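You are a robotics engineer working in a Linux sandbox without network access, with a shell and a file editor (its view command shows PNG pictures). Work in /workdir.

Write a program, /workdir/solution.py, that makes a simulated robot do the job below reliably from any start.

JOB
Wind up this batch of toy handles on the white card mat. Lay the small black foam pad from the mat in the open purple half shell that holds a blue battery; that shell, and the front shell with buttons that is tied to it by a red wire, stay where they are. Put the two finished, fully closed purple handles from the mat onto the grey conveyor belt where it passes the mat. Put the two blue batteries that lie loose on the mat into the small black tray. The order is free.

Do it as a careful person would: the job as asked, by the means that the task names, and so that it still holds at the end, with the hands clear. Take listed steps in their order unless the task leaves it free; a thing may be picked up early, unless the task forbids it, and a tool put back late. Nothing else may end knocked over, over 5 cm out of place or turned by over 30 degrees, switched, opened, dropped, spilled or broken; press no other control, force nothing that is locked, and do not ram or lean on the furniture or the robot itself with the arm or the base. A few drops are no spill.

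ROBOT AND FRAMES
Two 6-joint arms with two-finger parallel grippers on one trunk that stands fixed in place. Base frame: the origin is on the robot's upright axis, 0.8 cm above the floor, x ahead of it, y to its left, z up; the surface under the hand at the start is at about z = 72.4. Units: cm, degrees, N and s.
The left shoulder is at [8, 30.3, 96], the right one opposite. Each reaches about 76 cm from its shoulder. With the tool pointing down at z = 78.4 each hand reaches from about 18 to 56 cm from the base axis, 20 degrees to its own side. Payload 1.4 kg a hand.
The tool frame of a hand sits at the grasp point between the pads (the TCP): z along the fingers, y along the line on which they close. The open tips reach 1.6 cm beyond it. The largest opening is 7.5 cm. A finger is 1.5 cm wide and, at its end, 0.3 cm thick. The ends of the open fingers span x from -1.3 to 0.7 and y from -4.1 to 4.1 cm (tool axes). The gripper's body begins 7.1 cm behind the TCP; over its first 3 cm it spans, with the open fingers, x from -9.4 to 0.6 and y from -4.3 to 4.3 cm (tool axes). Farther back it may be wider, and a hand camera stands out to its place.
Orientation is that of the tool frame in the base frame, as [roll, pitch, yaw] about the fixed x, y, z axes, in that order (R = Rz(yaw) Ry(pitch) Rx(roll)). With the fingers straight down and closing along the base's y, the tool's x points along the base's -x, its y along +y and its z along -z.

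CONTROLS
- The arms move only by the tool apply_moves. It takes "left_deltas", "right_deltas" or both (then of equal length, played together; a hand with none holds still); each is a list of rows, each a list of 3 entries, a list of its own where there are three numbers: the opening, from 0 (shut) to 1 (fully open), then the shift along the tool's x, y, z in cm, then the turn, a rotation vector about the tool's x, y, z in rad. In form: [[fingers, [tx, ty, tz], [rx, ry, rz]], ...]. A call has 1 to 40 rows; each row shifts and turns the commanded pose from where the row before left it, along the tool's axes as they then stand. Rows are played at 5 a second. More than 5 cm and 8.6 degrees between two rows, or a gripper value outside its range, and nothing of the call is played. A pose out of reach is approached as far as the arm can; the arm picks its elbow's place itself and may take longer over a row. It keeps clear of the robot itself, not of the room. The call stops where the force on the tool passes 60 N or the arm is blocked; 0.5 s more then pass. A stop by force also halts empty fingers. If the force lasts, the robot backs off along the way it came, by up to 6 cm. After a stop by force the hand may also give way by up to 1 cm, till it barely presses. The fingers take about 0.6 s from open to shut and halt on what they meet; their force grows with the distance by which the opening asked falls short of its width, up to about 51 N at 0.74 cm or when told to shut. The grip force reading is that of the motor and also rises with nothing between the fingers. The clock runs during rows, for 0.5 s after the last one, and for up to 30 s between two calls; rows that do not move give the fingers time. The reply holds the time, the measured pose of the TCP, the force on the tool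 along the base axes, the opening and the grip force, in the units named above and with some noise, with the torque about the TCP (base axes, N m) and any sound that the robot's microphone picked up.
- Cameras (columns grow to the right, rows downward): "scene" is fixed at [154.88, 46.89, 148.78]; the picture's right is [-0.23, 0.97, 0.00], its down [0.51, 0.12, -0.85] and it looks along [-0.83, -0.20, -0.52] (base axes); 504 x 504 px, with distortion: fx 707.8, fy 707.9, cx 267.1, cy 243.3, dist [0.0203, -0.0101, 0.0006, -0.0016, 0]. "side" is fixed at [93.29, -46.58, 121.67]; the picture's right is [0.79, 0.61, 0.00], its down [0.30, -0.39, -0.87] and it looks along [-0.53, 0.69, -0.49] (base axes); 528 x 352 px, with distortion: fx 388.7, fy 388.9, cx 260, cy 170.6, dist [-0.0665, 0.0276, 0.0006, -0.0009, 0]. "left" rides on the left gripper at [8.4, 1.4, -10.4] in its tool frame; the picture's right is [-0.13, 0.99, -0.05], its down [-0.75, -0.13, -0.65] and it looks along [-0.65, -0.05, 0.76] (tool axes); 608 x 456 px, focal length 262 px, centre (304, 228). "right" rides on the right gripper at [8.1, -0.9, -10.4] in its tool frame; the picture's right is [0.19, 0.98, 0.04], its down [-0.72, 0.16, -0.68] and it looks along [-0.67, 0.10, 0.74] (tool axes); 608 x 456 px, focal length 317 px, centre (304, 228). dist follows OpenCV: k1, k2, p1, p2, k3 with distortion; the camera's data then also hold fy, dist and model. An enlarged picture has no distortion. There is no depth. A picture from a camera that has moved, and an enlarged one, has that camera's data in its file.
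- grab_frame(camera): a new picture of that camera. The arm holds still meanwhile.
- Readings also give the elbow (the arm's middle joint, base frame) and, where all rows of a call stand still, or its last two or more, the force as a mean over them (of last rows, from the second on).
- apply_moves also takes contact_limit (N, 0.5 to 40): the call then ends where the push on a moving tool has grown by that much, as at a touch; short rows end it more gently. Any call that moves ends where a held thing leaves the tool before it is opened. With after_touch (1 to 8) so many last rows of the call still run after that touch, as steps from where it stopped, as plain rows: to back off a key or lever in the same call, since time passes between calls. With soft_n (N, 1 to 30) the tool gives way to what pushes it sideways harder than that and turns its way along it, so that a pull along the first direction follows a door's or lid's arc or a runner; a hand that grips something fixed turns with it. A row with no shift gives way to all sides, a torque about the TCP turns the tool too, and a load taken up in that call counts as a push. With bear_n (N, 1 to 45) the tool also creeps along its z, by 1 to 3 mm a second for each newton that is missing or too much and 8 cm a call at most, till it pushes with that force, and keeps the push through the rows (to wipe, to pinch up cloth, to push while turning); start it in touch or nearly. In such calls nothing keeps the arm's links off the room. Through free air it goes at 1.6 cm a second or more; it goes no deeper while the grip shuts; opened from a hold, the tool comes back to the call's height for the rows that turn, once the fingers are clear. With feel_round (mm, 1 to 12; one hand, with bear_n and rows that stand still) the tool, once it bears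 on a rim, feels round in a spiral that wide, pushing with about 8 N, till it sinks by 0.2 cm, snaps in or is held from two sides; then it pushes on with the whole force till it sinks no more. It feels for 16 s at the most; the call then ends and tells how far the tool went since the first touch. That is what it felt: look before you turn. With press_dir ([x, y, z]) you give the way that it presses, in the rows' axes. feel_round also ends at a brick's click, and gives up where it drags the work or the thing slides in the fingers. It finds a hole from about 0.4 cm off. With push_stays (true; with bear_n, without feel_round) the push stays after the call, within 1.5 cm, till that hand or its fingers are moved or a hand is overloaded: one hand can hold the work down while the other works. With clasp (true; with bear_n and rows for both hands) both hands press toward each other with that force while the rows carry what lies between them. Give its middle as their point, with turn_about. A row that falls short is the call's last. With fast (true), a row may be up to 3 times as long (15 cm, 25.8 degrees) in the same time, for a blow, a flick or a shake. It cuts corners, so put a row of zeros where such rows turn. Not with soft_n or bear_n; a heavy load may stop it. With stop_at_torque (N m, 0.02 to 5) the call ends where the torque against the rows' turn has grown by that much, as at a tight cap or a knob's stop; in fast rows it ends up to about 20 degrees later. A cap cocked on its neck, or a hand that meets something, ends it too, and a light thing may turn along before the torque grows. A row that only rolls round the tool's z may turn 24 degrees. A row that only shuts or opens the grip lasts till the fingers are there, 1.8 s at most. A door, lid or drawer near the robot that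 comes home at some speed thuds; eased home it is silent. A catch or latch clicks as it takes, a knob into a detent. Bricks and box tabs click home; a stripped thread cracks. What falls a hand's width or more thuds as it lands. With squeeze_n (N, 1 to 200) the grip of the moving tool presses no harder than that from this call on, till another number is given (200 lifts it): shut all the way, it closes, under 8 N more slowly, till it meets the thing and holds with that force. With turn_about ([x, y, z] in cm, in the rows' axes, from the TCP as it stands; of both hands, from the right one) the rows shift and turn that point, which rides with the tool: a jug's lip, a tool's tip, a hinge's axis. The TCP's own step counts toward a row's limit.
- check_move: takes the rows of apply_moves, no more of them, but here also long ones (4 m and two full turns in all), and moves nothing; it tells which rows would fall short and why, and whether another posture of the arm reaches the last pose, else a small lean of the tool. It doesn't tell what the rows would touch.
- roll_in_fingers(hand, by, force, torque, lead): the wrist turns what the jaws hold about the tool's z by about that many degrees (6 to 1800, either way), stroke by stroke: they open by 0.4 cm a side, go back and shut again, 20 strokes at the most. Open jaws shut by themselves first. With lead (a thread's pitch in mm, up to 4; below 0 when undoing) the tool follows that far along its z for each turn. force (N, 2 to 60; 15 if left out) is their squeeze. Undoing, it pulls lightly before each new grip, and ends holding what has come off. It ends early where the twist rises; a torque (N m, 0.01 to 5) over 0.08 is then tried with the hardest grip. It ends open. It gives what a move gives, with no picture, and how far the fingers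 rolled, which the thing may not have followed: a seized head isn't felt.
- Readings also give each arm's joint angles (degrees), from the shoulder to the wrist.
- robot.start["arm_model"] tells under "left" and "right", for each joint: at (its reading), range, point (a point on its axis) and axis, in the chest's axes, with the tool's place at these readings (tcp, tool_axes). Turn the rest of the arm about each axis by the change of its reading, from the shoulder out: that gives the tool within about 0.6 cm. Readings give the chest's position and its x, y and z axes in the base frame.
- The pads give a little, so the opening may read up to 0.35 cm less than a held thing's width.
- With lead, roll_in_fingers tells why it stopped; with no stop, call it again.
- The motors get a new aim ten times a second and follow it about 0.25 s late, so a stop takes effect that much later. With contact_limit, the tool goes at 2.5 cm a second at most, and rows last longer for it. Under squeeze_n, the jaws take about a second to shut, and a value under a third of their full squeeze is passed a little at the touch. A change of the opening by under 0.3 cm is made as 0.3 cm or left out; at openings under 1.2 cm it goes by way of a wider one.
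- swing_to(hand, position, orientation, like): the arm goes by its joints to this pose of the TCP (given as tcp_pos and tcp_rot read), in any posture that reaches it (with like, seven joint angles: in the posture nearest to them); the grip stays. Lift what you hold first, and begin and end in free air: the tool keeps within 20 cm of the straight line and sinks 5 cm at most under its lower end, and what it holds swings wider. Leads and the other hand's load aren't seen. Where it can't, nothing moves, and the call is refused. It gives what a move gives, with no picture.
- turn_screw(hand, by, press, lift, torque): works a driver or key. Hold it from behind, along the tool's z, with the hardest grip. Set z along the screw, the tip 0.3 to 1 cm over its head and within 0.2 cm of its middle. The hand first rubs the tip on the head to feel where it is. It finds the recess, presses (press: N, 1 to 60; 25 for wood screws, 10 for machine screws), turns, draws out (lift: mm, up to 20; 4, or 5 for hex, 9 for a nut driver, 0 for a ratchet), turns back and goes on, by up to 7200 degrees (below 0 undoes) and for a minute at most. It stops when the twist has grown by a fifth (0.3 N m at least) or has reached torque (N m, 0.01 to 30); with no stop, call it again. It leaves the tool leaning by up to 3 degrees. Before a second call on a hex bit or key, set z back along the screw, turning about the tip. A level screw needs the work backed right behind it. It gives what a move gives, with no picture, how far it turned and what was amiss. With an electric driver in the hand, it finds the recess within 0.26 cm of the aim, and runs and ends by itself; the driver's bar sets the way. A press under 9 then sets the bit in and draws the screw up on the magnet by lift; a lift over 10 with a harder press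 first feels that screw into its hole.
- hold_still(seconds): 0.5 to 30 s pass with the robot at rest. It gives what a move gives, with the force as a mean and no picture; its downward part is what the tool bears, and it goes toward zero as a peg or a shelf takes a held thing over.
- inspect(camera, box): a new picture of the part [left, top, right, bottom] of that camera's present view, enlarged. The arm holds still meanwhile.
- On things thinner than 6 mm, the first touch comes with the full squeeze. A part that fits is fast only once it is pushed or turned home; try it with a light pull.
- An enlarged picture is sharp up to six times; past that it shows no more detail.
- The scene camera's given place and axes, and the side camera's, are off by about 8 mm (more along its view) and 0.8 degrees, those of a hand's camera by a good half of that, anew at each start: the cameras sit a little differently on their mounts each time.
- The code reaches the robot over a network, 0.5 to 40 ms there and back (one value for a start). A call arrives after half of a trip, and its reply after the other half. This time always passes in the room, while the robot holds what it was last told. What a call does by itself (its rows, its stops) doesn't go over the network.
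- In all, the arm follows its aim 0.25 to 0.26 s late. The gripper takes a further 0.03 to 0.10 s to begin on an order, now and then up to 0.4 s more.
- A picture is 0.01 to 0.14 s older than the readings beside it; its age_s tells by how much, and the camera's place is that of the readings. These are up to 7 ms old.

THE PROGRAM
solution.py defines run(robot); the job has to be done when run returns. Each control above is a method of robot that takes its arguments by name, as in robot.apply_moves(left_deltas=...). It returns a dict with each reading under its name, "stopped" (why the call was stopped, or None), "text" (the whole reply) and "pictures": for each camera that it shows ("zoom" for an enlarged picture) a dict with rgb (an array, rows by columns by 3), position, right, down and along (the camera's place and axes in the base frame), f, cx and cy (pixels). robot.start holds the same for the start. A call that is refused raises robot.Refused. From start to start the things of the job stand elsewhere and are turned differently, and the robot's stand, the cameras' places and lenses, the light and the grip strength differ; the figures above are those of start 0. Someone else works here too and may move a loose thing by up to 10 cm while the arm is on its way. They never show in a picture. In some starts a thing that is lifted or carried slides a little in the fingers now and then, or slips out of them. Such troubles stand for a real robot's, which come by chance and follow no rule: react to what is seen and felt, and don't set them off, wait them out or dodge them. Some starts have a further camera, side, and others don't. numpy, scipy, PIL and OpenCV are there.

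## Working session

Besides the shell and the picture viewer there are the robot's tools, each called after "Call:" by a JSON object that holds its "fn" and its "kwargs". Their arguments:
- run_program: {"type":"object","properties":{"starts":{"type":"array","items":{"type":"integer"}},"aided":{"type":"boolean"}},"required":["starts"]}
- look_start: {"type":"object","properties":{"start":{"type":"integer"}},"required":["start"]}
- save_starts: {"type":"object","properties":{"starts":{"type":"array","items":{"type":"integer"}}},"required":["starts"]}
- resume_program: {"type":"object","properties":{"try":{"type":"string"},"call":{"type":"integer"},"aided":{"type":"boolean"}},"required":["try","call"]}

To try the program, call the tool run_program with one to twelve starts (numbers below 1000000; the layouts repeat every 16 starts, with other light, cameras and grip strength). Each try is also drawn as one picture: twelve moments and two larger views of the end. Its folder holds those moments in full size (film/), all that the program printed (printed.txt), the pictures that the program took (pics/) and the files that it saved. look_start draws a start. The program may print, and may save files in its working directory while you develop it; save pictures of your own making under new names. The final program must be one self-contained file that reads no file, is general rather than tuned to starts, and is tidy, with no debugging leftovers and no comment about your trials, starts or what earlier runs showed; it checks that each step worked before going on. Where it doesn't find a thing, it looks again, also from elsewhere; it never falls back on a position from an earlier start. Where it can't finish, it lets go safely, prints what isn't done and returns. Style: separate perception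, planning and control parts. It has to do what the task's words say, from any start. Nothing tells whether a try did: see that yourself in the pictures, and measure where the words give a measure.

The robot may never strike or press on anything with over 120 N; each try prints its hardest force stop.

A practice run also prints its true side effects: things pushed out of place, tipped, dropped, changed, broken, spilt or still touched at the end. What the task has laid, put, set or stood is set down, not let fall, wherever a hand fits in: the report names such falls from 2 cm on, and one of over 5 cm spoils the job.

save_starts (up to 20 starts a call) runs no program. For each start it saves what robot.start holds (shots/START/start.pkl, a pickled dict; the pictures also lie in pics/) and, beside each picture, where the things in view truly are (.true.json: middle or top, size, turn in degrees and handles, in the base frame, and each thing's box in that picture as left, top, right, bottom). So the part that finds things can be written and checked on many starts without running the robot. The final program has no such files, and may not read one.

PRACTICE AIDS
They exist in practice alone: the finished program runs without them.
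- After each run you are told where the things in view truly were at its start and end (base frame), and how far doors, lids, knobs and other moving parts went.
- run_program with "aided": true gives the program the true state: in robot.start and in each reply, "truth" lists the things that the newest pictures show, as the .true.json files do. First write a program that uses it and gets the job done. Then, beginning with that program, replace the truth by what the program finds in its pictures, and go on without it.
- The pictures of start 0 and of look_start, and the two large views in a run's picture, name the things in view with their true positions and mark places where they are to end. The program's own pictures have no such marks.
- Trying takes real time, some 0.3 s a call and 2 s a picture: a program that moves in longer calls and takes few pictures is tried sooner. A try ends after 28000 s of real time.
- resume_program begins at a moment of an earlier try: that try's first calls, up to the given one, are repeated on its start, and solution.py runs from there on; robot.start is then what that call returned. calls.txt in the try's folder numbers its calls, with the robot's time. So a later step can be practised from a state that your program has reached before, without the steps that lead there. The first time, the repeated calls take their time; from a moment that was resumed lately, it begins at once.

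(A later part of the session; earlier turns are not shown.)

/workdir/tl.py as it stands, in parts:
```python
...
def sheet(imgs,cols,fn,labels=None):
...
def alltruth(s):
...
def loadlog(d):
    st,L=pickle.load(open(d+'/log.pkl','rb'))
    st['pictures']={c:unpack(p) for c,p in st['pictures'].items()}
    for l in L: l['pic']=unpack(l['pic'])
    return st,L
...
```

```bash
cd /workdir && cat src/b_view.py src/c_calib.py
```

```text
# ======================================================================================
# Perception: pictures and shapes in them
# ======================================================================================

class Raster:
    """A level area of the bench as a grid of pixels, seen from above."""

    def __init__(self, area, scale):
        self.area, self.scale = area, scale
        self.size = (int(area.length * scale), int(area.width * scale))
        corner = area.at(*(-(np.array(self.size) - 1) / (2 * scale)))
        self.matrix = np.column_stack([area.pose[:3, :2] / scale, corner])

    def points(self, pixels=None):
        if pixels is None:
            pixels = np.stack(np.meshgrid(*map(np.arange, self.size)), -1)
        return pixels @ self.matrix[:, :2].T + self.matrix[:, 2]

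    def pixels(self, points):
        return self.area.local(points)[..., :2] * self.scale + (np.array(self.size) - 1) / 2

    def sample(self, image, points):
        return sample(image, self.pixels(points))


@dataclass
class View:
    """A picture with its camera's pose (axes: right, down, along) and its usable pixels."""
    rgb: np.ndarray
    pose: np.ndarray
    lens: np.ndarray
    usable: np.ndarray

    @classmethod
    def of(cls, picture):
        axes = np.column_stack([picture["right"], picture["down"], picture["along"]])
        lens = np.array([[picture["f"], 0, picture["cx"] - 0.5],
                         [0, picture["f"], picture["cy"] - 0.5], [0, 0, 1]])
        return cls(picture["rgb"].astype(np.float32),
                   make_pose(turn(turn_vector(axes)), picture["position"]), lens,
                   np.ones(picture["rgb"].shape[:2], np.float32))

    @property
    def size(self):
        return np.array(self.rgb.shape[1::-1])

    def project(self, points):
        seen = (points - self.pose[:3, 3]) @ self.pose[:3, :3] @ self.lens.T
        return seen[..., :2] / np.maximum(seen[..., 2:], 0.5)

    def rays(self, points):
        """Unit directions towards points, in the camera's axes."""
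        return unit((points - self.pose[:3, 3]) @ self.pose[:3, :3])

    def flat(self, raster):
        """The picture laid onto a raster, and where on the raster it is usable."""
        matrix = raster.matrix - np.outer(self.pose[:3, 3], [0, 0, 1])
        warp = self.lens @ self.pose[:3, :3].T @ matrix
        shrink = self.lens[0, 0] / np.linalg.norm(raster.area.centre - self.pose[:3, 3]) / raster.scale
        rgb = blurred(self.rgb, 0.4 * shrink) if shrink > 1.2 else self.rgb
        rgb, usable = (cv2.warpPerspective(image, warp, raster.size,
                                           flags=cv2.INTER_LINEAR | cv2.WARP_INVERSE_MAP)
                       for image in (rgb, self.usable))
        ahead = (raster.points() - self.pose[:3, 3]) @ self.pose[:3, 2] > 0
        return rgb, (usable > 0.99) & ahead


def blurred(image, sigma):
    return cv2.GaussianBlur(np.asarray(image, np.float32), (0, 0), sigma)


def spread(mask, radius):
    """The mask grown by a radius in pixels, or shrunk by a negative one."""
    disc = cv2.getStructuringElement(cv2.MORPH_ELLIPSE, (2 * round(abs(radius)) + 1,) * 2)
    return (cv2.dilate if radius > 0 else cv2.erode)(mask.astype(np.uint8), disc) > 0


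def sample(image, pixels):
    pixels = np.asarray(pixels, np.float32)
    table = pixels.reshape(-1, pixels.shape[-2] if pixels.ndim > 1 else 1, 2)
    values = cv2.remap(np.asarray(image, np.float32), table, None, cv2.INTER_LINEAR)
    return values.reshape(pixels.shape[:-1] + image.shape[2:])


def fill_hull(image, pixels, value):
    hull = cv2.convexHull(np.round(np.clip(pixels, -2e4, 2e4)).astype(np.int32))
    cv2.fillConvexPoly(image, hull, value)


def on_plane(pose, rays, z):
    """Where a camera's rays meet the level plane at height z."""
    directions = rays @ pose[:3, :3].T
    return pose[:3, 3] + directions * ((z - pose[2, 3]) / directions[..., 2:])


def mosaic(views, raster):
    """Overlapping views as one picture on a raster, with their exposures evened out."""
    flats = [view.flat(raster) for view in views]
    equations, sides = [0.01 * np.eye(len(flats))], [np.zeros(len(flats))]
    for i, (first, first_seen) in enumerate(flats):
        for j, (second, second_seen) in enumerate(flats[:i]):
            shared = first_seen & second_seen
            if shared.sum() > 50:
                equations.append(np.eye(len(flats))[[i]] - np.eye(len(flats))[[j]])
                sides.append([np.log((second[shared].mean() + 1) / (first[shared].mean() + 1))])
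    gains = np.exp(np.linalg.lstsq(np.vstack(equations), np.concatenate(sides), rcond=None)[0])
    total, weights = 0.0, 0.0
    for gain, (rgb, seen) in zip(gains, flats):
        weight = np.minimum(cv2.distanceTransform(seen.astype(np.uint8), cv2.DIST_L2, 3), 50)
        total, weights = total + gain * rgb * weight[..., None], weights + weight
    return (total / np.maximum(weights, 1e-6)[..., None]).astype(np.float32), weights > 0


class Colours:
    """The colour classes of a picture, by ratios that don't change with its exposure."""

    def __init__(self, rgb, seen, white=(1.0, 1.0, 1.0)):
        red, green, blue = np.moveaxis(blurred(rgb, 0.7) / np.float32(white) + 6, -1, 0)
        self.seen = seen
        self.grey = (red + green + blue) / 3
        self.cool, self.bluish = np.log(green / red), np.log(blue / green)
        self.greenish = (self.cool - self.bluish) / 2
        self.blue = seen & (self.bluish > 0.22) & (self.cool > 0.33)
        self.purple = seen & (self.bluish > 0.3) & (self.cool > -0.35) & ~self.blue
        self.red = seen & (self.cool < -0.5) & (self.bluish > -0.25)


def box_sums(raster, evidence, yaw, sizes):
    """For boxes of one yaw and several sizes: the evidence in them (cm2), at every place."""
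    side = int(np.hypot(*raster.size))
    turned = Raster(Box(raster.area.centre, yaw, side / raster.scale, side / raster.scale),
                    raster.scale)
    corner, right, down = raster.pixels(turned.points(np.array([[0, 0], [1, 0], [0, 1]])))
    warp = np.column_stack([right - corner, down - corner, corner])
    image = cv2.warpAffine(np.float32(evidence), warp, turned.size,
                           flags=cv2.INTER_LINEAR | cv2.WARP_INVERSE_MAP) / raster.scale ** 2
    for size in sizes:
        kernel = [2 * round(extent * raster.scale / 2 - 0.5) + 1 for extent in size]
        sums = cv2.boxFilter(image, -1, kernel, normalize=False, borderType=cv2.BORDER_CONSTANT)
        yield cv2.warpAffine(sums, warp, raster.size)


def best_box(raster, evidence, sizes, yaws, layers=((0.0, 1.0),), allowed=None):
    """The box that gathers the most evidence, and how much.  Each of the layers is a
    margin round the box with the weight that the evidence within that margin gets."""
    best, most = None, -np.inf
    for yaw in yaws:
        sums = box_sums(raster, evidence, yaw, [(length + 2 * margin, width + 2 * margin)
                                                for length, width in sizes for margin, _ in layers])
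        for size in sizes:
            score = sum(weight * next(sums) for _, weight in layers)
            _, top, _, place = cv2.minMaxLoc(score, None if allowed is None else np.uint8(allowed))
            if top > most:
                best, most = Box(raster.points(np.array(place)), yaw, *size), top
    return best, most


def refined_box(raster, evidence, box, give=0.15):
    """The box near the given one that holds the most evidence; its sides may give a little."""
    along, across = combinations((np.arange(48) - 23.5) / 48, (np.arange(16) - 7.5) / 16)
    smooth = blurred(evidence, 0.08 * raster.scale + 0.5)

    def changed(x):
        length, width = np.array([box.length, box.width]) * (1 + give * np.tanh(x[3:]))
        return replace(box, centre=box.at(x[0], x[1]), yaw=box.yaw + 2 * x[2] / box.length,
                       length=length, width=width)

    def loss(x):
        new = changed(x)
        inside = raster.sample(smooth, new.at(along * new.length, across * new.width))
        return 0.02 * x @ x - float(inside.mean()) * new.length * new.width

    simplex = np.vstack([np.zeros(5), 0.4 * np.eye(5)])
    return changed(minimize(loss, simplex[0], method="Nelder-Mead",
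                            options={"initial_simplex": simplex, "xatol": 0.02, "fatol": 0.01}).x)


def find_mat(view, z):
    """The card mat as it would lie at height z, its length pointing to the robot's left,
    and the colour of its white.  It is the white sheet on which the purple things lie."""
    raster = Raster(Box(np.array([45.0, 0.0, z]), 0.0, 150, 240), 2)
    colours = Colours(*view.flat(raster))
    bright = colours.grey > 0.75 * np.percentile(colours.grey[colours.seen], 97)
    crowded = blurred(colours.purple, 16) * blurred(bright, 16) ** 2
    if crowded.max() < 1e-3:
        return None
    middle = raster.points(np.array(cv2.minMaxLoc(crowded)[3]))

    raster = Raster(Box(middle, 0.0, 100, 100), 2)
    rgb, seen = view.flat(raster)
    grey, distance = rgb.mean(-1), np.linalg.norm(raster.points() - middle, axis=-1)
    near = seen & (distance < 10)
    white = np.median(rgb[near & (grey >= np.percentile(grey[near], 60))], axis=0)
    purple = spread(Colours(rgb, seen, white / white.mean()).purple, 2)
    evidence = np.clip((grey / white.mean() - 0.7) / 0.2, -1.5, 1) * (seen & ~purple)

    def outline(width, yaws):
        box, score = best_box(raster, evidence, [(MAT_SHAPE * width, width)], yaws,
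                              ((0.0, 2.0), (1.0, -1.0), (-1.0, -1.0)), distance < 20)
        return score / width, box

    mat = max((outline(width, np.arange(0, 180, 3) * DEG) for width in np.arange(26.5, 43)),
              key=lambda fit: fit[0])[1]
    mat = max((outline(width, mat.yaw + np.arange(-3, 3.1, 0.5) * DEG)
               for width in mat.width + np.arange(-2, 3)), key=lambda fit: fit[0])[1]
    if mat.pose[:2, 1] @ mat.centre[:2] > 0:
        mat.yaw += np.pi
    return mat, white / white.mean()


# ======================================================================================
# Perception: where the cameras and hands truly are
# ======================================================================================

def gripper_mask(view, mount, opening):
    """The pixels of a hand camera's view that its own gripper covers."""
    own = replace(view, pose=mount)
    mask = np.zeros(view.usable.shape, np.uint8)
    for finger in finger_corners(opening):
        for k in range(len(finger) - 1):
            fill_hull(mask, own.project(finger[k:k + 2].reshape(-1, 3)), 1)
    body = np.stack(combinations([-9.4, 0.7], [-5.5, 5.5], [-6.0, -16.0]), -1)
    fill_hull(mask, own.project(body), 1)
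    return spread(mask, 0.012 * view.lens[0, 0])


def mount_shift(views, mount, opening):
    """How far a hand camera sits from its given place, by the outline of the dark
    fingers against the backgrounds of several views."""
    own = replace(views[0], pose=mount)
    lightest = blurred(np.max([view.rgb.max(-1) for view in views], axis=0), 0.7)
    corners = finger_corners(opening)
    outline = np.concatenate([corners[:, 3::-1, 0], corners[:, :1, 1], corners[:, :5, 2]], axis=1)
    steps = (np.arange(5)[:, None] + 0.5) / 5

    def contrast(shifts, gap):
        pixels = own.project(outline - shifts[:, None, None])[..., None, :]
        edges = np.diff(pixels, axis=2)
        outward = gap * unit(edges)[..., ::-1] * np.array([[1, -1], [-1, 1]])[:, None, None]
        outside, inside = (sample(lightest, (pixels[:, :, :-1] + steps * edges + side * outward)
                                  .reshape(len(shifts), -1, 2)) for side in (1, -1))
        return np.tanh((outside - inside) / 100).mean(1)

    sideways = np.arange(-1.3, 1.31, 0.08)
    shifts = np.stack(combinations(sideways, sideways, np.arange(-2.1, 2.2, 0.3)), -1)
    shifts = shifts @ mount[:3, :3].T
    first = shifts[contrast(shifts, 2.0).argmax()]
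    simplex = first + np.vstack([np.zeros(3), 0.06 * np.eye(3)])
    return minimize(lambda shift: -contrast(shift[None], 0.7)[0], first, method="Nelder-Mead",
                    options={"initial_simplex": simplex, "xatol": 0.003}).x


def detail(rgb, seen, scale):
    """The fine print of a flat picture, free of its lighting."""
    grey = np.log(rgb.mean(-1) + 25) * seen
    fine, coarse = (blurred(grey, sigma * scale) / np.maximum(blurred(seen, sigma * scale), 1e-3)
                    for sigma in (0.07, 0.4))
    return np.float32(np.tanh((fine - coarse) / 0.15) * seen)


class MatPrint:
    """The print of the mat as the scene camera sees it: the landmark for the hand cameras."""

    PATCH = 11

    def __init__(self, tiles, mat, white):
        self.raster = Raster(mat.grown(4), 10)
        self.white = white
        self.image, flat = self.prepared(*mosaic(tiles, self.raster))
        self.flat = flat & (mat.distance(self.raster.points()) < 1.0)
        corners = cv2.goodFeaturesToTrack(self.image, 700, 0.003, 8, blockSize=9,
                                          mask=np.uint8(spread(self.flat, -self.PATCH)))
        self.corners = corners.reshape(-1, 2).astype(int)

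    def prepared(self, rgb, seen):
        colours = Colours(rgb, seen, self.white)
        raised = spread(spread(colours.purple | colours.blue, -4), 7)
        return detail(rgb, seen & ~raised, self.raster.scale), seen & ~raised

    def rough_pairs(self, view):
        """Points of the mat and the view's rays to them, however wrong the view's pose is."""
        wide = Raster(self.raster.area.grown(12), self.raster.scale)
        sift = cv2.SIFT_create(3000)
        found = [sift.detectAndCompute(np.uint8(127 + 127 * image), np.uint8(spread(flat, -4)))
                 for image, flat in ((self.image, self.flat), self.prepared(*view.flat(wide)))]
        (marks, known), (spots, seen) = found
        if min(len(marks), len(spots)) < 10:
            return np.zeros((0, 3)), np.zeros((0, 3))
        pairs = [best for best, second in cv2.BFMatcher().knnMatch(seen, known, k=2)
                 if best.distance < 0.85 * second.distance
                 and abs(wrapped(spots[best.queryIdx].angle - marks[best.trainIdx].angle, 360)) < 30]
        here = np.reshape([marks[pair.trainIdx].pt for pair in pairs], (-1, 2))
        there = np.reshape([spots[pair.queryIdx].pt for pair in pairs], (-1, 2))
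        return self.consistent(self.raster.points(here), wide.points(there), view, 0.3)

    def fine_pairs(self, view, reach):
        """The same, exactly, for a view whose pose puts the print within reach (cm)."""
        image, flat = self.prepared(*view.flat(self.raster))
        reach, half = int(reach * self.raster.scale), self.PATCH
        padded, flat = np.pad(image, reach + half), spread(flat, -half)
        steep = unit(view.pose[:3, 3] - self.raster.points(self.corners))[:, 2] > 0.35
        here, there = [], []
        for col, row in self.corners[steep & flat[self.corners[:, 1], self.corners[:, 0]]]:
            patch = self.image[row - half:row + half + 1, col - half:col + half + 1]
            window = padded[row:row + 2 * (reach + half) + 1, col:col + 2 * (reach + half) + 1]
            likeness = cv2.matchTemplate(window, patch, cv2.TM_CCOEFF_NORMED)
            _, top, _, (x, y) = cv2.minMaxLoc(likeness)
            if top > 0.6 and 0 < x < 2 * reach and 0 < y < 2 * reach:
                before, after = likeness[[y, y - 1], [x - 1, x]], likeness[[y, y + 1], [x + 1, x]]
                between = (after - before) / (2 * (2 * top - before - after) + 1e-6)
                here.append((col, row))
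                there.append(between + (col + x - reach, row + y - reach))
        here, there = (self.raster.points(np.reshape(p, (-1, 2))) for p in (here, there))
        return self.consistent(here, there, view, 0.07 + 0.005 * reach)

    @staticmethod
    def consistent(points, apparent, view, tolerance):
        keep = np.zeros(len(points), bool)
        if len(points) >= 8:
            warp, inliers = cv2.findHomography(apparent[:, :2], points[:, :2], cv2.RANSAC,
                                               tolerance, maxIters=20000)
            if warp is not None:
                keep = inliers.ravel() > 0
        return points[keep], view.rays(apparent[keep])
```

```bash
cd /workdir && cat tl.py t7.py src/collect.py; head -c 600 src/layouts.py
```

```text
import pickle, json, numpy as np, cv2, glob, os
def load(s):
    st=pickle.load(open(f'/workdir/shots/{s}/start.pkl','rb'))
    tr=json.load(open(f'/workdir/shots/{s}/pics/000_scene.true.json'))['things']
    return st,tr
def sheet(imgs,cols,fn,labels=None):
    h=max(i.shape[0] for i in imgs); w=max(i.shape[1] for i in imgs)
    rows=(len(imgs)+cols-1)//cols
    S=np.zeros((rows*h,cols*w,3),np.uint8)
    for k,i in enumerate(imgs):
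        i=np.ascontiguousarray(i)
        if labels: cv2.putText(i,str(labels[k]),(4,16),0,0.6,(255,255,0),2)
        S[k//cols*h:k//cols*h+i.shape[0],k%cols*w:k%cols*w+i.shape[1]]=i
    cv2.imwrite(fn,S[...,::-1])
def alltruth(s):
    T=[]
    for k in range(s%16,64,16):
      for f in glob.glob(f'/workdir/shots/{k}/pics/*.true.json'):
        for t in json.load(open(f))['things']:
            t.pop('box',None)
            p=np.array(t.get('centre',t.get('top')))
            if not any(u['name']==t['name'] and ('top' in u)==('top' in t) and np.linalg.norm(np.array(u.get('centre',u.get('top')))-p)<1.5 for u in T): T.append(t)
    return T
def get(T,name,top=False): return [t for t in T if t['name'].startswith(name) and ('top' in t)==top and 'button' not in t['name']]
def unpack(p):
    p=dict(p)
    if 'png' in p: p['rgb']=cv2.imdecode(p.pop('png'),1)
    return p
def loadlog(d):
    st,L=pickle.load(open(d+'/log.pkl','rb'))
    st['pictures']={c:unpack(p) for c,p in st['pictures'].items()}
    for l in L: l['pic']=unpack(l['pic'])
    return st,L
def truemat(s):
    T=alltruth(s);b=get(T,'conveyor',1)[0];k=b['size'][0]/56.3;a=np.radians(b['yaw']+90);n=np.array([np.cos(a),np.sin(a),0]);t=np.array([-n[1],n[0],0])
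    m=get(T,'card mat',1)
    return (np.array(m[0]['top']) if m else np.array(b['top'])+k*(4.08*t-30.56*n+[0,0,.25])),a+np.radians(92),k
np.set_printoptions(precision=2,suppress=True,linewidth=200)
def drawbox(I,raster,b,col=(255,0,0)):
    P=raster.pixels(b.at(np.array([-1,1,1,-1])*b.length/2,np.array([-1,-1,1,1])*b.width/2))
    cv2.polylines(I,[(P*16).round().astype(np.int32)],True,col,1,cv2.LINE_AA,4)
def u8(x): return np.ascontiguousarray(np.clip(x,0,255).astype(np.uint8))
from scipy.spatial.transform import Rotation
def tool(S,h):
    P=np.eye(4);P[:3,:3]=Rotation.from_euler('xyz',S[h+'_tcp_rot'],degrees=True).as_matrix();P[:3,3]=S[h+'_tcp_pos'];return P
from tl import *
import sys,time
for f in ('a_geom','b_view','c_calib'): exec(open(f'src/{f}.py').read())
def pnp(pose,P,r):
    def res(x):
        c=nudged(pose,x);return np.r_[((unit((P-c[:3,3])@c[:3,:3])-r)/0.002).ravel(),x/[3,3,3,.1,.1,.1]]
    s=least_squares(res,np.zeros(6),loss='soft_l1',x_scale=[1,1,1,.05,.05,.05]);return nudged(pose,s.x),np.sqrt(np.mean(s.fun[:-6]**2)*1.5)
OUT={}
for d in sorted(glob.glob('runs/00[45]_*')):
    s=int(d.split('start')[1]);st,L=loadlog(d);z=truemat(s)[0][2]
    sv=View.of(L[0]['pic']);mat,white=find_mat(sv,z);tiles=[View.of(l['pic']) for l in L if l['tag']=='tile']
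    t=time.time();MP=MatPrint(tiles,mat,white);o=f'{s} {len(MP.corners)} '
    rec=[];M={}
    for h in('left','right'):
        given=np.linalg.inv(tool(st,h))@View.of(st['pictures'][h]).pose
        LL=[l for l in L if l['cam']==h and l['tag'][-3:] in('_hi','_lo')]
        if not LL: continue
        V=[View.of(l['pic']) for l in LL];sh=mount_shift(V[:6:2],given,7.5);mount=shifted(given,sh);M[h]=(given,mount)
        o+=f'[{abs(sh-mount_shift(V[-5::2],given,7.5)).max():.2f}] '
        for l,v in zip(LL,V):
            read=v.pose@np.linalg.inv(given);v.pose=read@mount;v.usable*=~gripper_mask(v,mount,7.5)
            P,r=MP.rough_pairs(v);n0=len(P)
            if n0>=10: v.pose,_=pnp(v.pose,P,r)
            for reach in(2.0,0.4):
                P,r=MP.fine_pairs(v,reach);e=0
                if len(P)>=8: v.pose,e=pnp(v.pose,P,r)
            o+=f"{l['tag'][:2]}{n0}/{len(P)} "
            rec.append(dict(tag=l['tag'],h=h,read=read,pose=v.pose,srays=sv.rays(P),rays=r,S=l['S'],i=[k for k,x in enumerate(L) if x is l][0]))
    print(o,round(time.time()-t));OUT[s]=dict(d=d,z=z,scene=sv.pose,rec=rec,M=M,mat=mat.__dict__,white=white,model=st['arm_model'],chest=st['chest position'])
pickle.dump(OUT,open('view/pairs.pkl','wb'))

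import pickle
LOG=[]
def pack(p):
    p=dict(p); p['png']=cv2.imencode('.png',p.pop('rgb'))[1]; return p
def run(robot):
    st=robot.start; S=dict(st)
    sh=[t for t in st['truth'] if t['name']=='toy handle number one'][0]['centre']
    L=min(LAY.values(),key=lambda l:np.linalg.norm(np.array(l['items'][1][1])-sh))
    K={h:Kinematics(st['arm_model'][h],np.array(st['chest position'])) for h in('left','right')}
    def pose(h): return make_pose(Rotation.from_euler('xyz',S[h+'_tcp_rot'],degrees=True).as_matrix(),S[h+'_tcp_pos'])
    def go(h,P,g=1):
        k=K[h];P0=pose(h);q0=k.inverse(P0)[0];q1=k.inverse(P)[0]
        n=2
        while True:
            W=[k.forward(q0+(q1-q0)*u) for u in np.linspace(0,1,n+1)]
            for w,u in zip(W,np.linspace(0,1,n+1)): w[2,3]=max(w[2,3],P0[2,3]+(P[2,3]-P0[2,3])*u)
            D=[np.linalg.inv(a)@b for a,b in zip(W,W[1:])]
            if max(np.linalg.norm(d[:3,3]) for d in D)<3.5 and max(np.linalg.norm(turn_vector(d[:3,:3])) for d in D)<8*DEG: break
            n+=1
        rows=[[g,d[:3,3].tolist(),turn_vector(d[:3,:3]).tolist()] for d in D]+[[g,[0,0,0],[0,0,0]]]
        for i in range(0,len(rows),40):
            r=robot.apply_moves(**{h+'_deltas':rows[i:i+40]}); S.update(r)
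        Q=pose(h)
        print('go',h,P[:3,3].round(1),(q1/DEG).round(),'err',(Q-P)[:3,3].round(2),(turn_vector(Q[:3,:3]@P[:3,:3].T)/DEG).round(1),S[h+'_contact_force'],r['stopped'],file=F)
    def pic(tag,c,box=None):
        r=robot.grab_frame(camera=c) if box is None else robot.inspect(camera=c,box=[int(b) for b in box])
        LOG.append(dict(tag=tag,cam=c,box=box,pic=pack(list(r['pictures'].values())[0]),S={k:v for k,v in S.items() if k.startswith(('left_','right_'))},truth=r['truth']))
    F=open('go.txt','w')
    z=L['belt'][0][2]+0.2
    for h in K:
        P=pose(h); P[2,3]=max(P[2,3],99); go(h,P)
    rot=L['belt'][1]>-60
    park={'left':K['left'].forward(np.radians([-45 if rot else 35,-5,90,80,0,0])),'right':K['right'].forward(np.radians([-35,-5,90,80,0,0]))}
    for h in ('right','left'): go(h,park[h])
    pic('scene','scene',[0,0,504,504])
    p=st['pictures']['scene']
    def proj(X):
        d=np.array(X)-p['position']; return np.array([d@p['right'],d@p['down']])/(d@p['along'])*p['f']+[p['cx'],p['cy']]
    n=heading((L['belt'][1]+92)*DEG);t=np.cross(UP,n);k=L['belt'][2][0]/56.3;mc=np.array(sh)+k*(2.9*t-0.6*n);mc[2]=z
    C=np.array([proj(mc+k*(a*t+b*n)) for a in(-38,24) for b in(-15,19)]);lo=C.min(0).clip(0,504);hi=C.max(0).clip(0,504)
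    sz=126;N=np.ceil((hi-lo)/(sz-6)).astype(int)
    for x in np.linspace(lo[0],hi[0]-sz,N[0]):
        for y in np.linspace(lo[1],hi[1]-sz,N[1]):
            x0,y0=np.clip([x,y],0,504-sz).astype(int); pic('tile','scene',[x0,y0,x0+sz,y0+sz])
    cur=None;jobs=[]
    items=L['items']+[('mat',mc,L['belt'][1]+92),('matr',mc-14*t,L['belt'][1]+92+40),('belt',mc+n*(17.4*k+5)-10*t,L['belt'][1])]
    for name,c,yaw in items:
        a,b,f=combinations(np.arange(-60,61,5)*DEG,np.arange(-30,31,5)*DEG,[0,np.pi])
        x=heading(yaw*DEG+f);R=np.stack([x,np.cross(-UP,x),np.broadcast_to(-UP,x.shape)],-1)@turn(a[:,None]*[1,0,0])@turn(b[:,None]*[0,1,0])
        best=None
        for h,kk in K.items():
            hs=[14,14] if name.startswith('mat') else [12,4.8] if name=='pad' else [12,7.5]
            P=[make_pose(R,[c[0],c[1],z+d]) for d in hs]
            m=np.minimum(kk.inverse(P[0])[1],kk.inverse(P[1])[1])
            cost=np.where(m>2*DEG,a*a*2+b*b+np.linalg.norm((c-kk.base)[:2])*1e-3,99);i=cost.argmin()
            if best is None or cost[i]<best[0]: best=(cost[i],h,P[0][i],P[1][i])
        if best[0]<99: jobs.append((best[1],name,best[2],best[3]))
        else: print('unreachable',name)
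    for h,name,A,B in sorted(jobs,key=lambda j:j[0]):
        if cur and cur!=h: go(cur,park[cur])
        cur=h
        go(h,A); pic(name+'_hi',h,[0,0,608,456])
        if name.startswith('mat'):
            pic(name+'_raw',h); pic(name+'_tips',h,[180,120,420,300])
        else:
            if name in('pad','shell'): pic(name+'_hiz',h,[170,10,438,211])
            go(h,B); pic(name+'_lo',h,[0,0,608,456])
            if name in('pad','shell'): pic(name+'_loz',h,[170,40,438,241])
            go(h,A)
    go(cur,park[cur])
    st=dict(st);st['pictures']={c:pack(p) for c,p in st['pictures'].items()}
    pickle.dump((st,LOG),open('log.pkl','wb'))
LAY={0: {'items': [('pad', [41.5, 39.0, 73.1], 112), ('shell', [39.2, 27.1, 73.2], 14.0), ('handle', [52.2, 17.5, 74.1], 270.0), ('handle', [27.3, 16.2, 74.1], 97.0), ('batt', [37.1, 12.7, 73.2], 130.0), ('batt', [42.7, 12.1, 73.2], 128.0), ('tray', [29.8, -3.1, 72.6], 268.0)], 'belt': ([69.0, 28.5, 72.3], -85.0, [56.3, 26.3])}, 1: {'items': [('pad', [41.7, 25.3, 75.3], 101), ('shell', [37.1, 14.0, 75.5], 3.0), ('handle', [24.4, 4.9, 76.4], -86.0), ('handle', [48.8, 4.0, 76.4], 251.0), ('batt', [36.4, 2.1, 75.4], -42.0), ('batt', [29.4, 5.2, 75.4], 85.0), ('tray', [34.6, -12.8, 74.8], -9.0)], 
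```

View /workdir/start0/pics/000_scene.png

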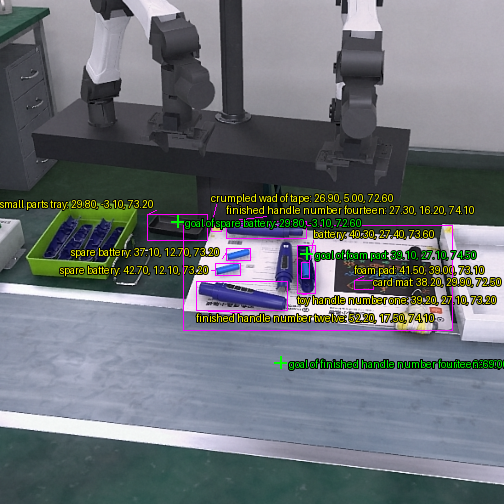

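```bash
cd /workdir && cat > t8.py <<'E'
from tl import *
st,L=loadlog('runs/005_start0')
print([ (l['tag'],l['cam']) for l in L])
LL=[l for l in L if l['tag'][-3:] in('_hi','_lo','hiz','loz')]
sheet([cv2.resize(l['pic']['rgb'],(456,342),interpolation=cv2.INTER_AREA) for l in LL[:20]],4,'view/a.png',[l['tag']+' '+l['cam'] for l in LL])
for t in alltruth(0): print(t)
E
python t8.py
```

```text
[('scene', 'scene'), ('tile', 'scene'), ('tile', 'scene'), ('tile', 'scene'), ('pad_hi', 'left'), ('pad_hiz', 'left'), ('pad_lo', 'left'), ('pad_loz', 'left'), ('shell_hi', 'left'), ('shell_hiz', 'left'), ('shell_lo', 'left'), ('shell_loz', 'left'), ('handle_hi', 'left'), ('handle_lo', 'left'), ('handle_hi', 'left'), ('handle_lo', 'left'), ('batt_hi', 'left'), ('batt_lo', 'left'), ('batt_hi', 'left'), ('batt_lo', 'left'), ('mat_hi', 'left'), ('mat_raw', 'left'), ('mat_tips', 'left'), ('matr_hi', 'left'), ('matr_raw', 'left'), ('matr_tips', 'left'), ('belt_hi', 'left'), ('belt_lo', 'left'), ('tray_hi', 'right'), ('tray_lo', 'right')]
{'name': 'foam pad', 'centre': [41.5, 39.0, 73.1], 'corners': [[42.7, 37.7, 73.3], [41.5, 40.7, 73.3], [40.2, 40.2, 72.8], [41.5, 37.2, 72.8]], 'top_z': 73.5}
{'name': 'toy handle number one', 'centre': [39.2, 27.1, 73.2], 'size': [3.6, 16.4, 1.8], 'yaw': -76.0, 'tilt': 2, 'foot_top_z': [72.0, 74.5]}
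{'name': 'finished handle number twelve', 'centre': [52.2, 17.5, 74.1], 'size': [3.6, 17.2, 3.5], 'yaw': 180.0, 'tilt': 2, 'foot_top_z': [72.0, 76.3]}
{'name': 'conveyor belt', 'top': [69.0, 28.5, 72.3], 'size': [56.3, 26.3], 'yaw': -85.0}
{'name': 'finished handle number fourteen', 'centre': [27.3, 16.2, 74.1], 'size': [3.6, 17.2, 3.5], 'yaw': 7.0, 'tilt': 2, 'foot_top_z': [72.0, 76.3]}
{'name': 'spare battery', 'centre': [37.1, 12.7, 73.2], 'size': [1.3, 4.8, 1.3], 'yaw': 40.0, 'tilt': 0, 'foot_top_z': [72.5, 73.8]}
{'name': 'small parts tray', 'top': [29.8, -3.1, 72.6], 'size': [4.7, 10.6], 'yaw': 178.0}
{'name': 'spare battery', 'centre': [42.7, 12.1, 73.2], 'size': [1.3, 4.8, 1.3], 'yaw': 38.0, 'tilt': 0, 'foot_top_z': [72.5, 73.8]}
{'name': 'small parts tray', 'centre': [29.8, -3.1, 73.2], 'size': [6.0, 11.9, 1.7], 'yaw': 178.0, 'tilt': 0, 'foot_top_z': [72.4, 74.1]}
{'name': 'crumpled wad of tape', 'centre': [26.9, 5.0, 72.6], 'size': [2.5, 1.7, 0.1], 'yaw': -10.0, 'tilt': 0, 'foot_top_z': [72.5, 72.7]}
{'name': 'crumpled wad of tape', 'centre': [30.4, 5.1, 72.6], 'size': [1.0, 0.5, 0.2], 'yaw': -123.0, 'tilt': 0, 'foot_top_z': [72.5, 72.8]}
{'name': 'card mat', 'top': [38.2, 29.9, 72.5], 'size': [46.0, 29.1], 'yaw': -83.0}
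{'name': 'battery', 'centre': [40.3, 27.4, 73.6], 'size': [1.3, 4.8, 1.3], 'yaw': -76.0, 'tilt': 2, 'foot_top_z': [72.8, 74.3]}
{'name': 'battery lead', 'centre': [36.9, 24.7, 73.5], 'corners': [[37.9, 26.7, 73.8], [37.6, 26.7, 73.8], [36.6, 22.5, 73.2], [36.6, 22.5, 73.2]], 'top_z': 74.3}
{'name': 'toy handle number one minus button', 'centre': [37.5, 22.6, 74.5], 'handles': [[37.5, 22.6, 74.6]], 'moves': 'slides', 'axis': [0.0, 0.0, -1.0], 'now': -0.0, 'shut_open': [0.0, 0.1]}
{'name': 'flat strip of tape', 'centre': [23.1, 30.9, 72.6], 'size': [1.4, 0.8, 0.1], 'yaw': -53.0, 'tilt': 0, 'foot_top_z': [72.5, 72.6]}
{'name': 'finished handle number fourteen power button', 'centre': [27.0, 18.3, 76.0], 'handles': [[27.0, 18.3, 76.1]], 'moves': 'slides', 'axis': [0.0, 0.04, -1.0], 'now': -0.0, 'shut_open': [0.0, 0.1]}
{'name': 'toy handle number one power button', 'centre': [41.4, 23.3, 74.7], 'handles': [[41.4, 23.3, 74.7]], 'moves': 'slides', 'axis': [0.0, 0.0, -1.0], 'now': -0.0, 'shut_open': [0.0, 0.1]}
{'name': 'toy handle number one mode button', 'centre': [40.0, 23.1, 74.6], 'handles': [[40.0, 23.1, 74.7]], 'moves': 'slides', 'axis': [0.0, 0.0, -1.0], 'now': -0.0, 'shut_open': [0.0, 0.1]}
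{'name': 'toy handle number one plus button', 'centre': [38.7, 22.8, 74.6], 'handles': [[38.7, 22.8, 74.6]], 'moves': 'slides', 'axis': [0.0, 0.0, -1.0], 'now': -0.0, 'shut_open': [0.0, 0.1]}
{'name': 'finished handle number fourteen minus button', 'centre': [27.5, 14.4, 75.6], 'handles': [[27.5, 14.4, 75.7]], 'moves': 'slides', 'axis': [0.0, 0.04, -1.0], 'now': -0.0, 'shut_open': [0.0, 0.1]}
{'name': 'finished handle number fourteen plus button', 'centre': [27.3, 15.6, 75.8], 'handles': [[27.3, 15.6, 75.8]], 'moves': 'slides', 'axis': [0.0, 0.04, -1.0], 'now': -0.0, 'shut_open': [0.0, 0.1]}
{'name': 'finished handle number fourteen mode button', 'centre': [27.2, 16.8, 75.9], 'handles': [[27.2, 16.8, 75.9]], 'moves': 'slides', 'axis': [0.0, 0.04, -1.0], 'now': -0.0, 'shut_open': [0.0, 0.1]}
{'name': 'spare back shell', 'centre': [41.5, -13.3, 73.3], 'size': [3.6, 16.4, 1.8], 'yaw': -83.0, 'tilt': 2, 'foot_top_z': [72.0, 74.5]}
{'name': 'wire tool rest', 'centre': [45.8, -6.4, 74.7], 'size': [4.7, 13.1, 4.8], 'yaw': -84.0, 'tilt': 2, 'foot_top_z': [72.2, 77.3]}
```

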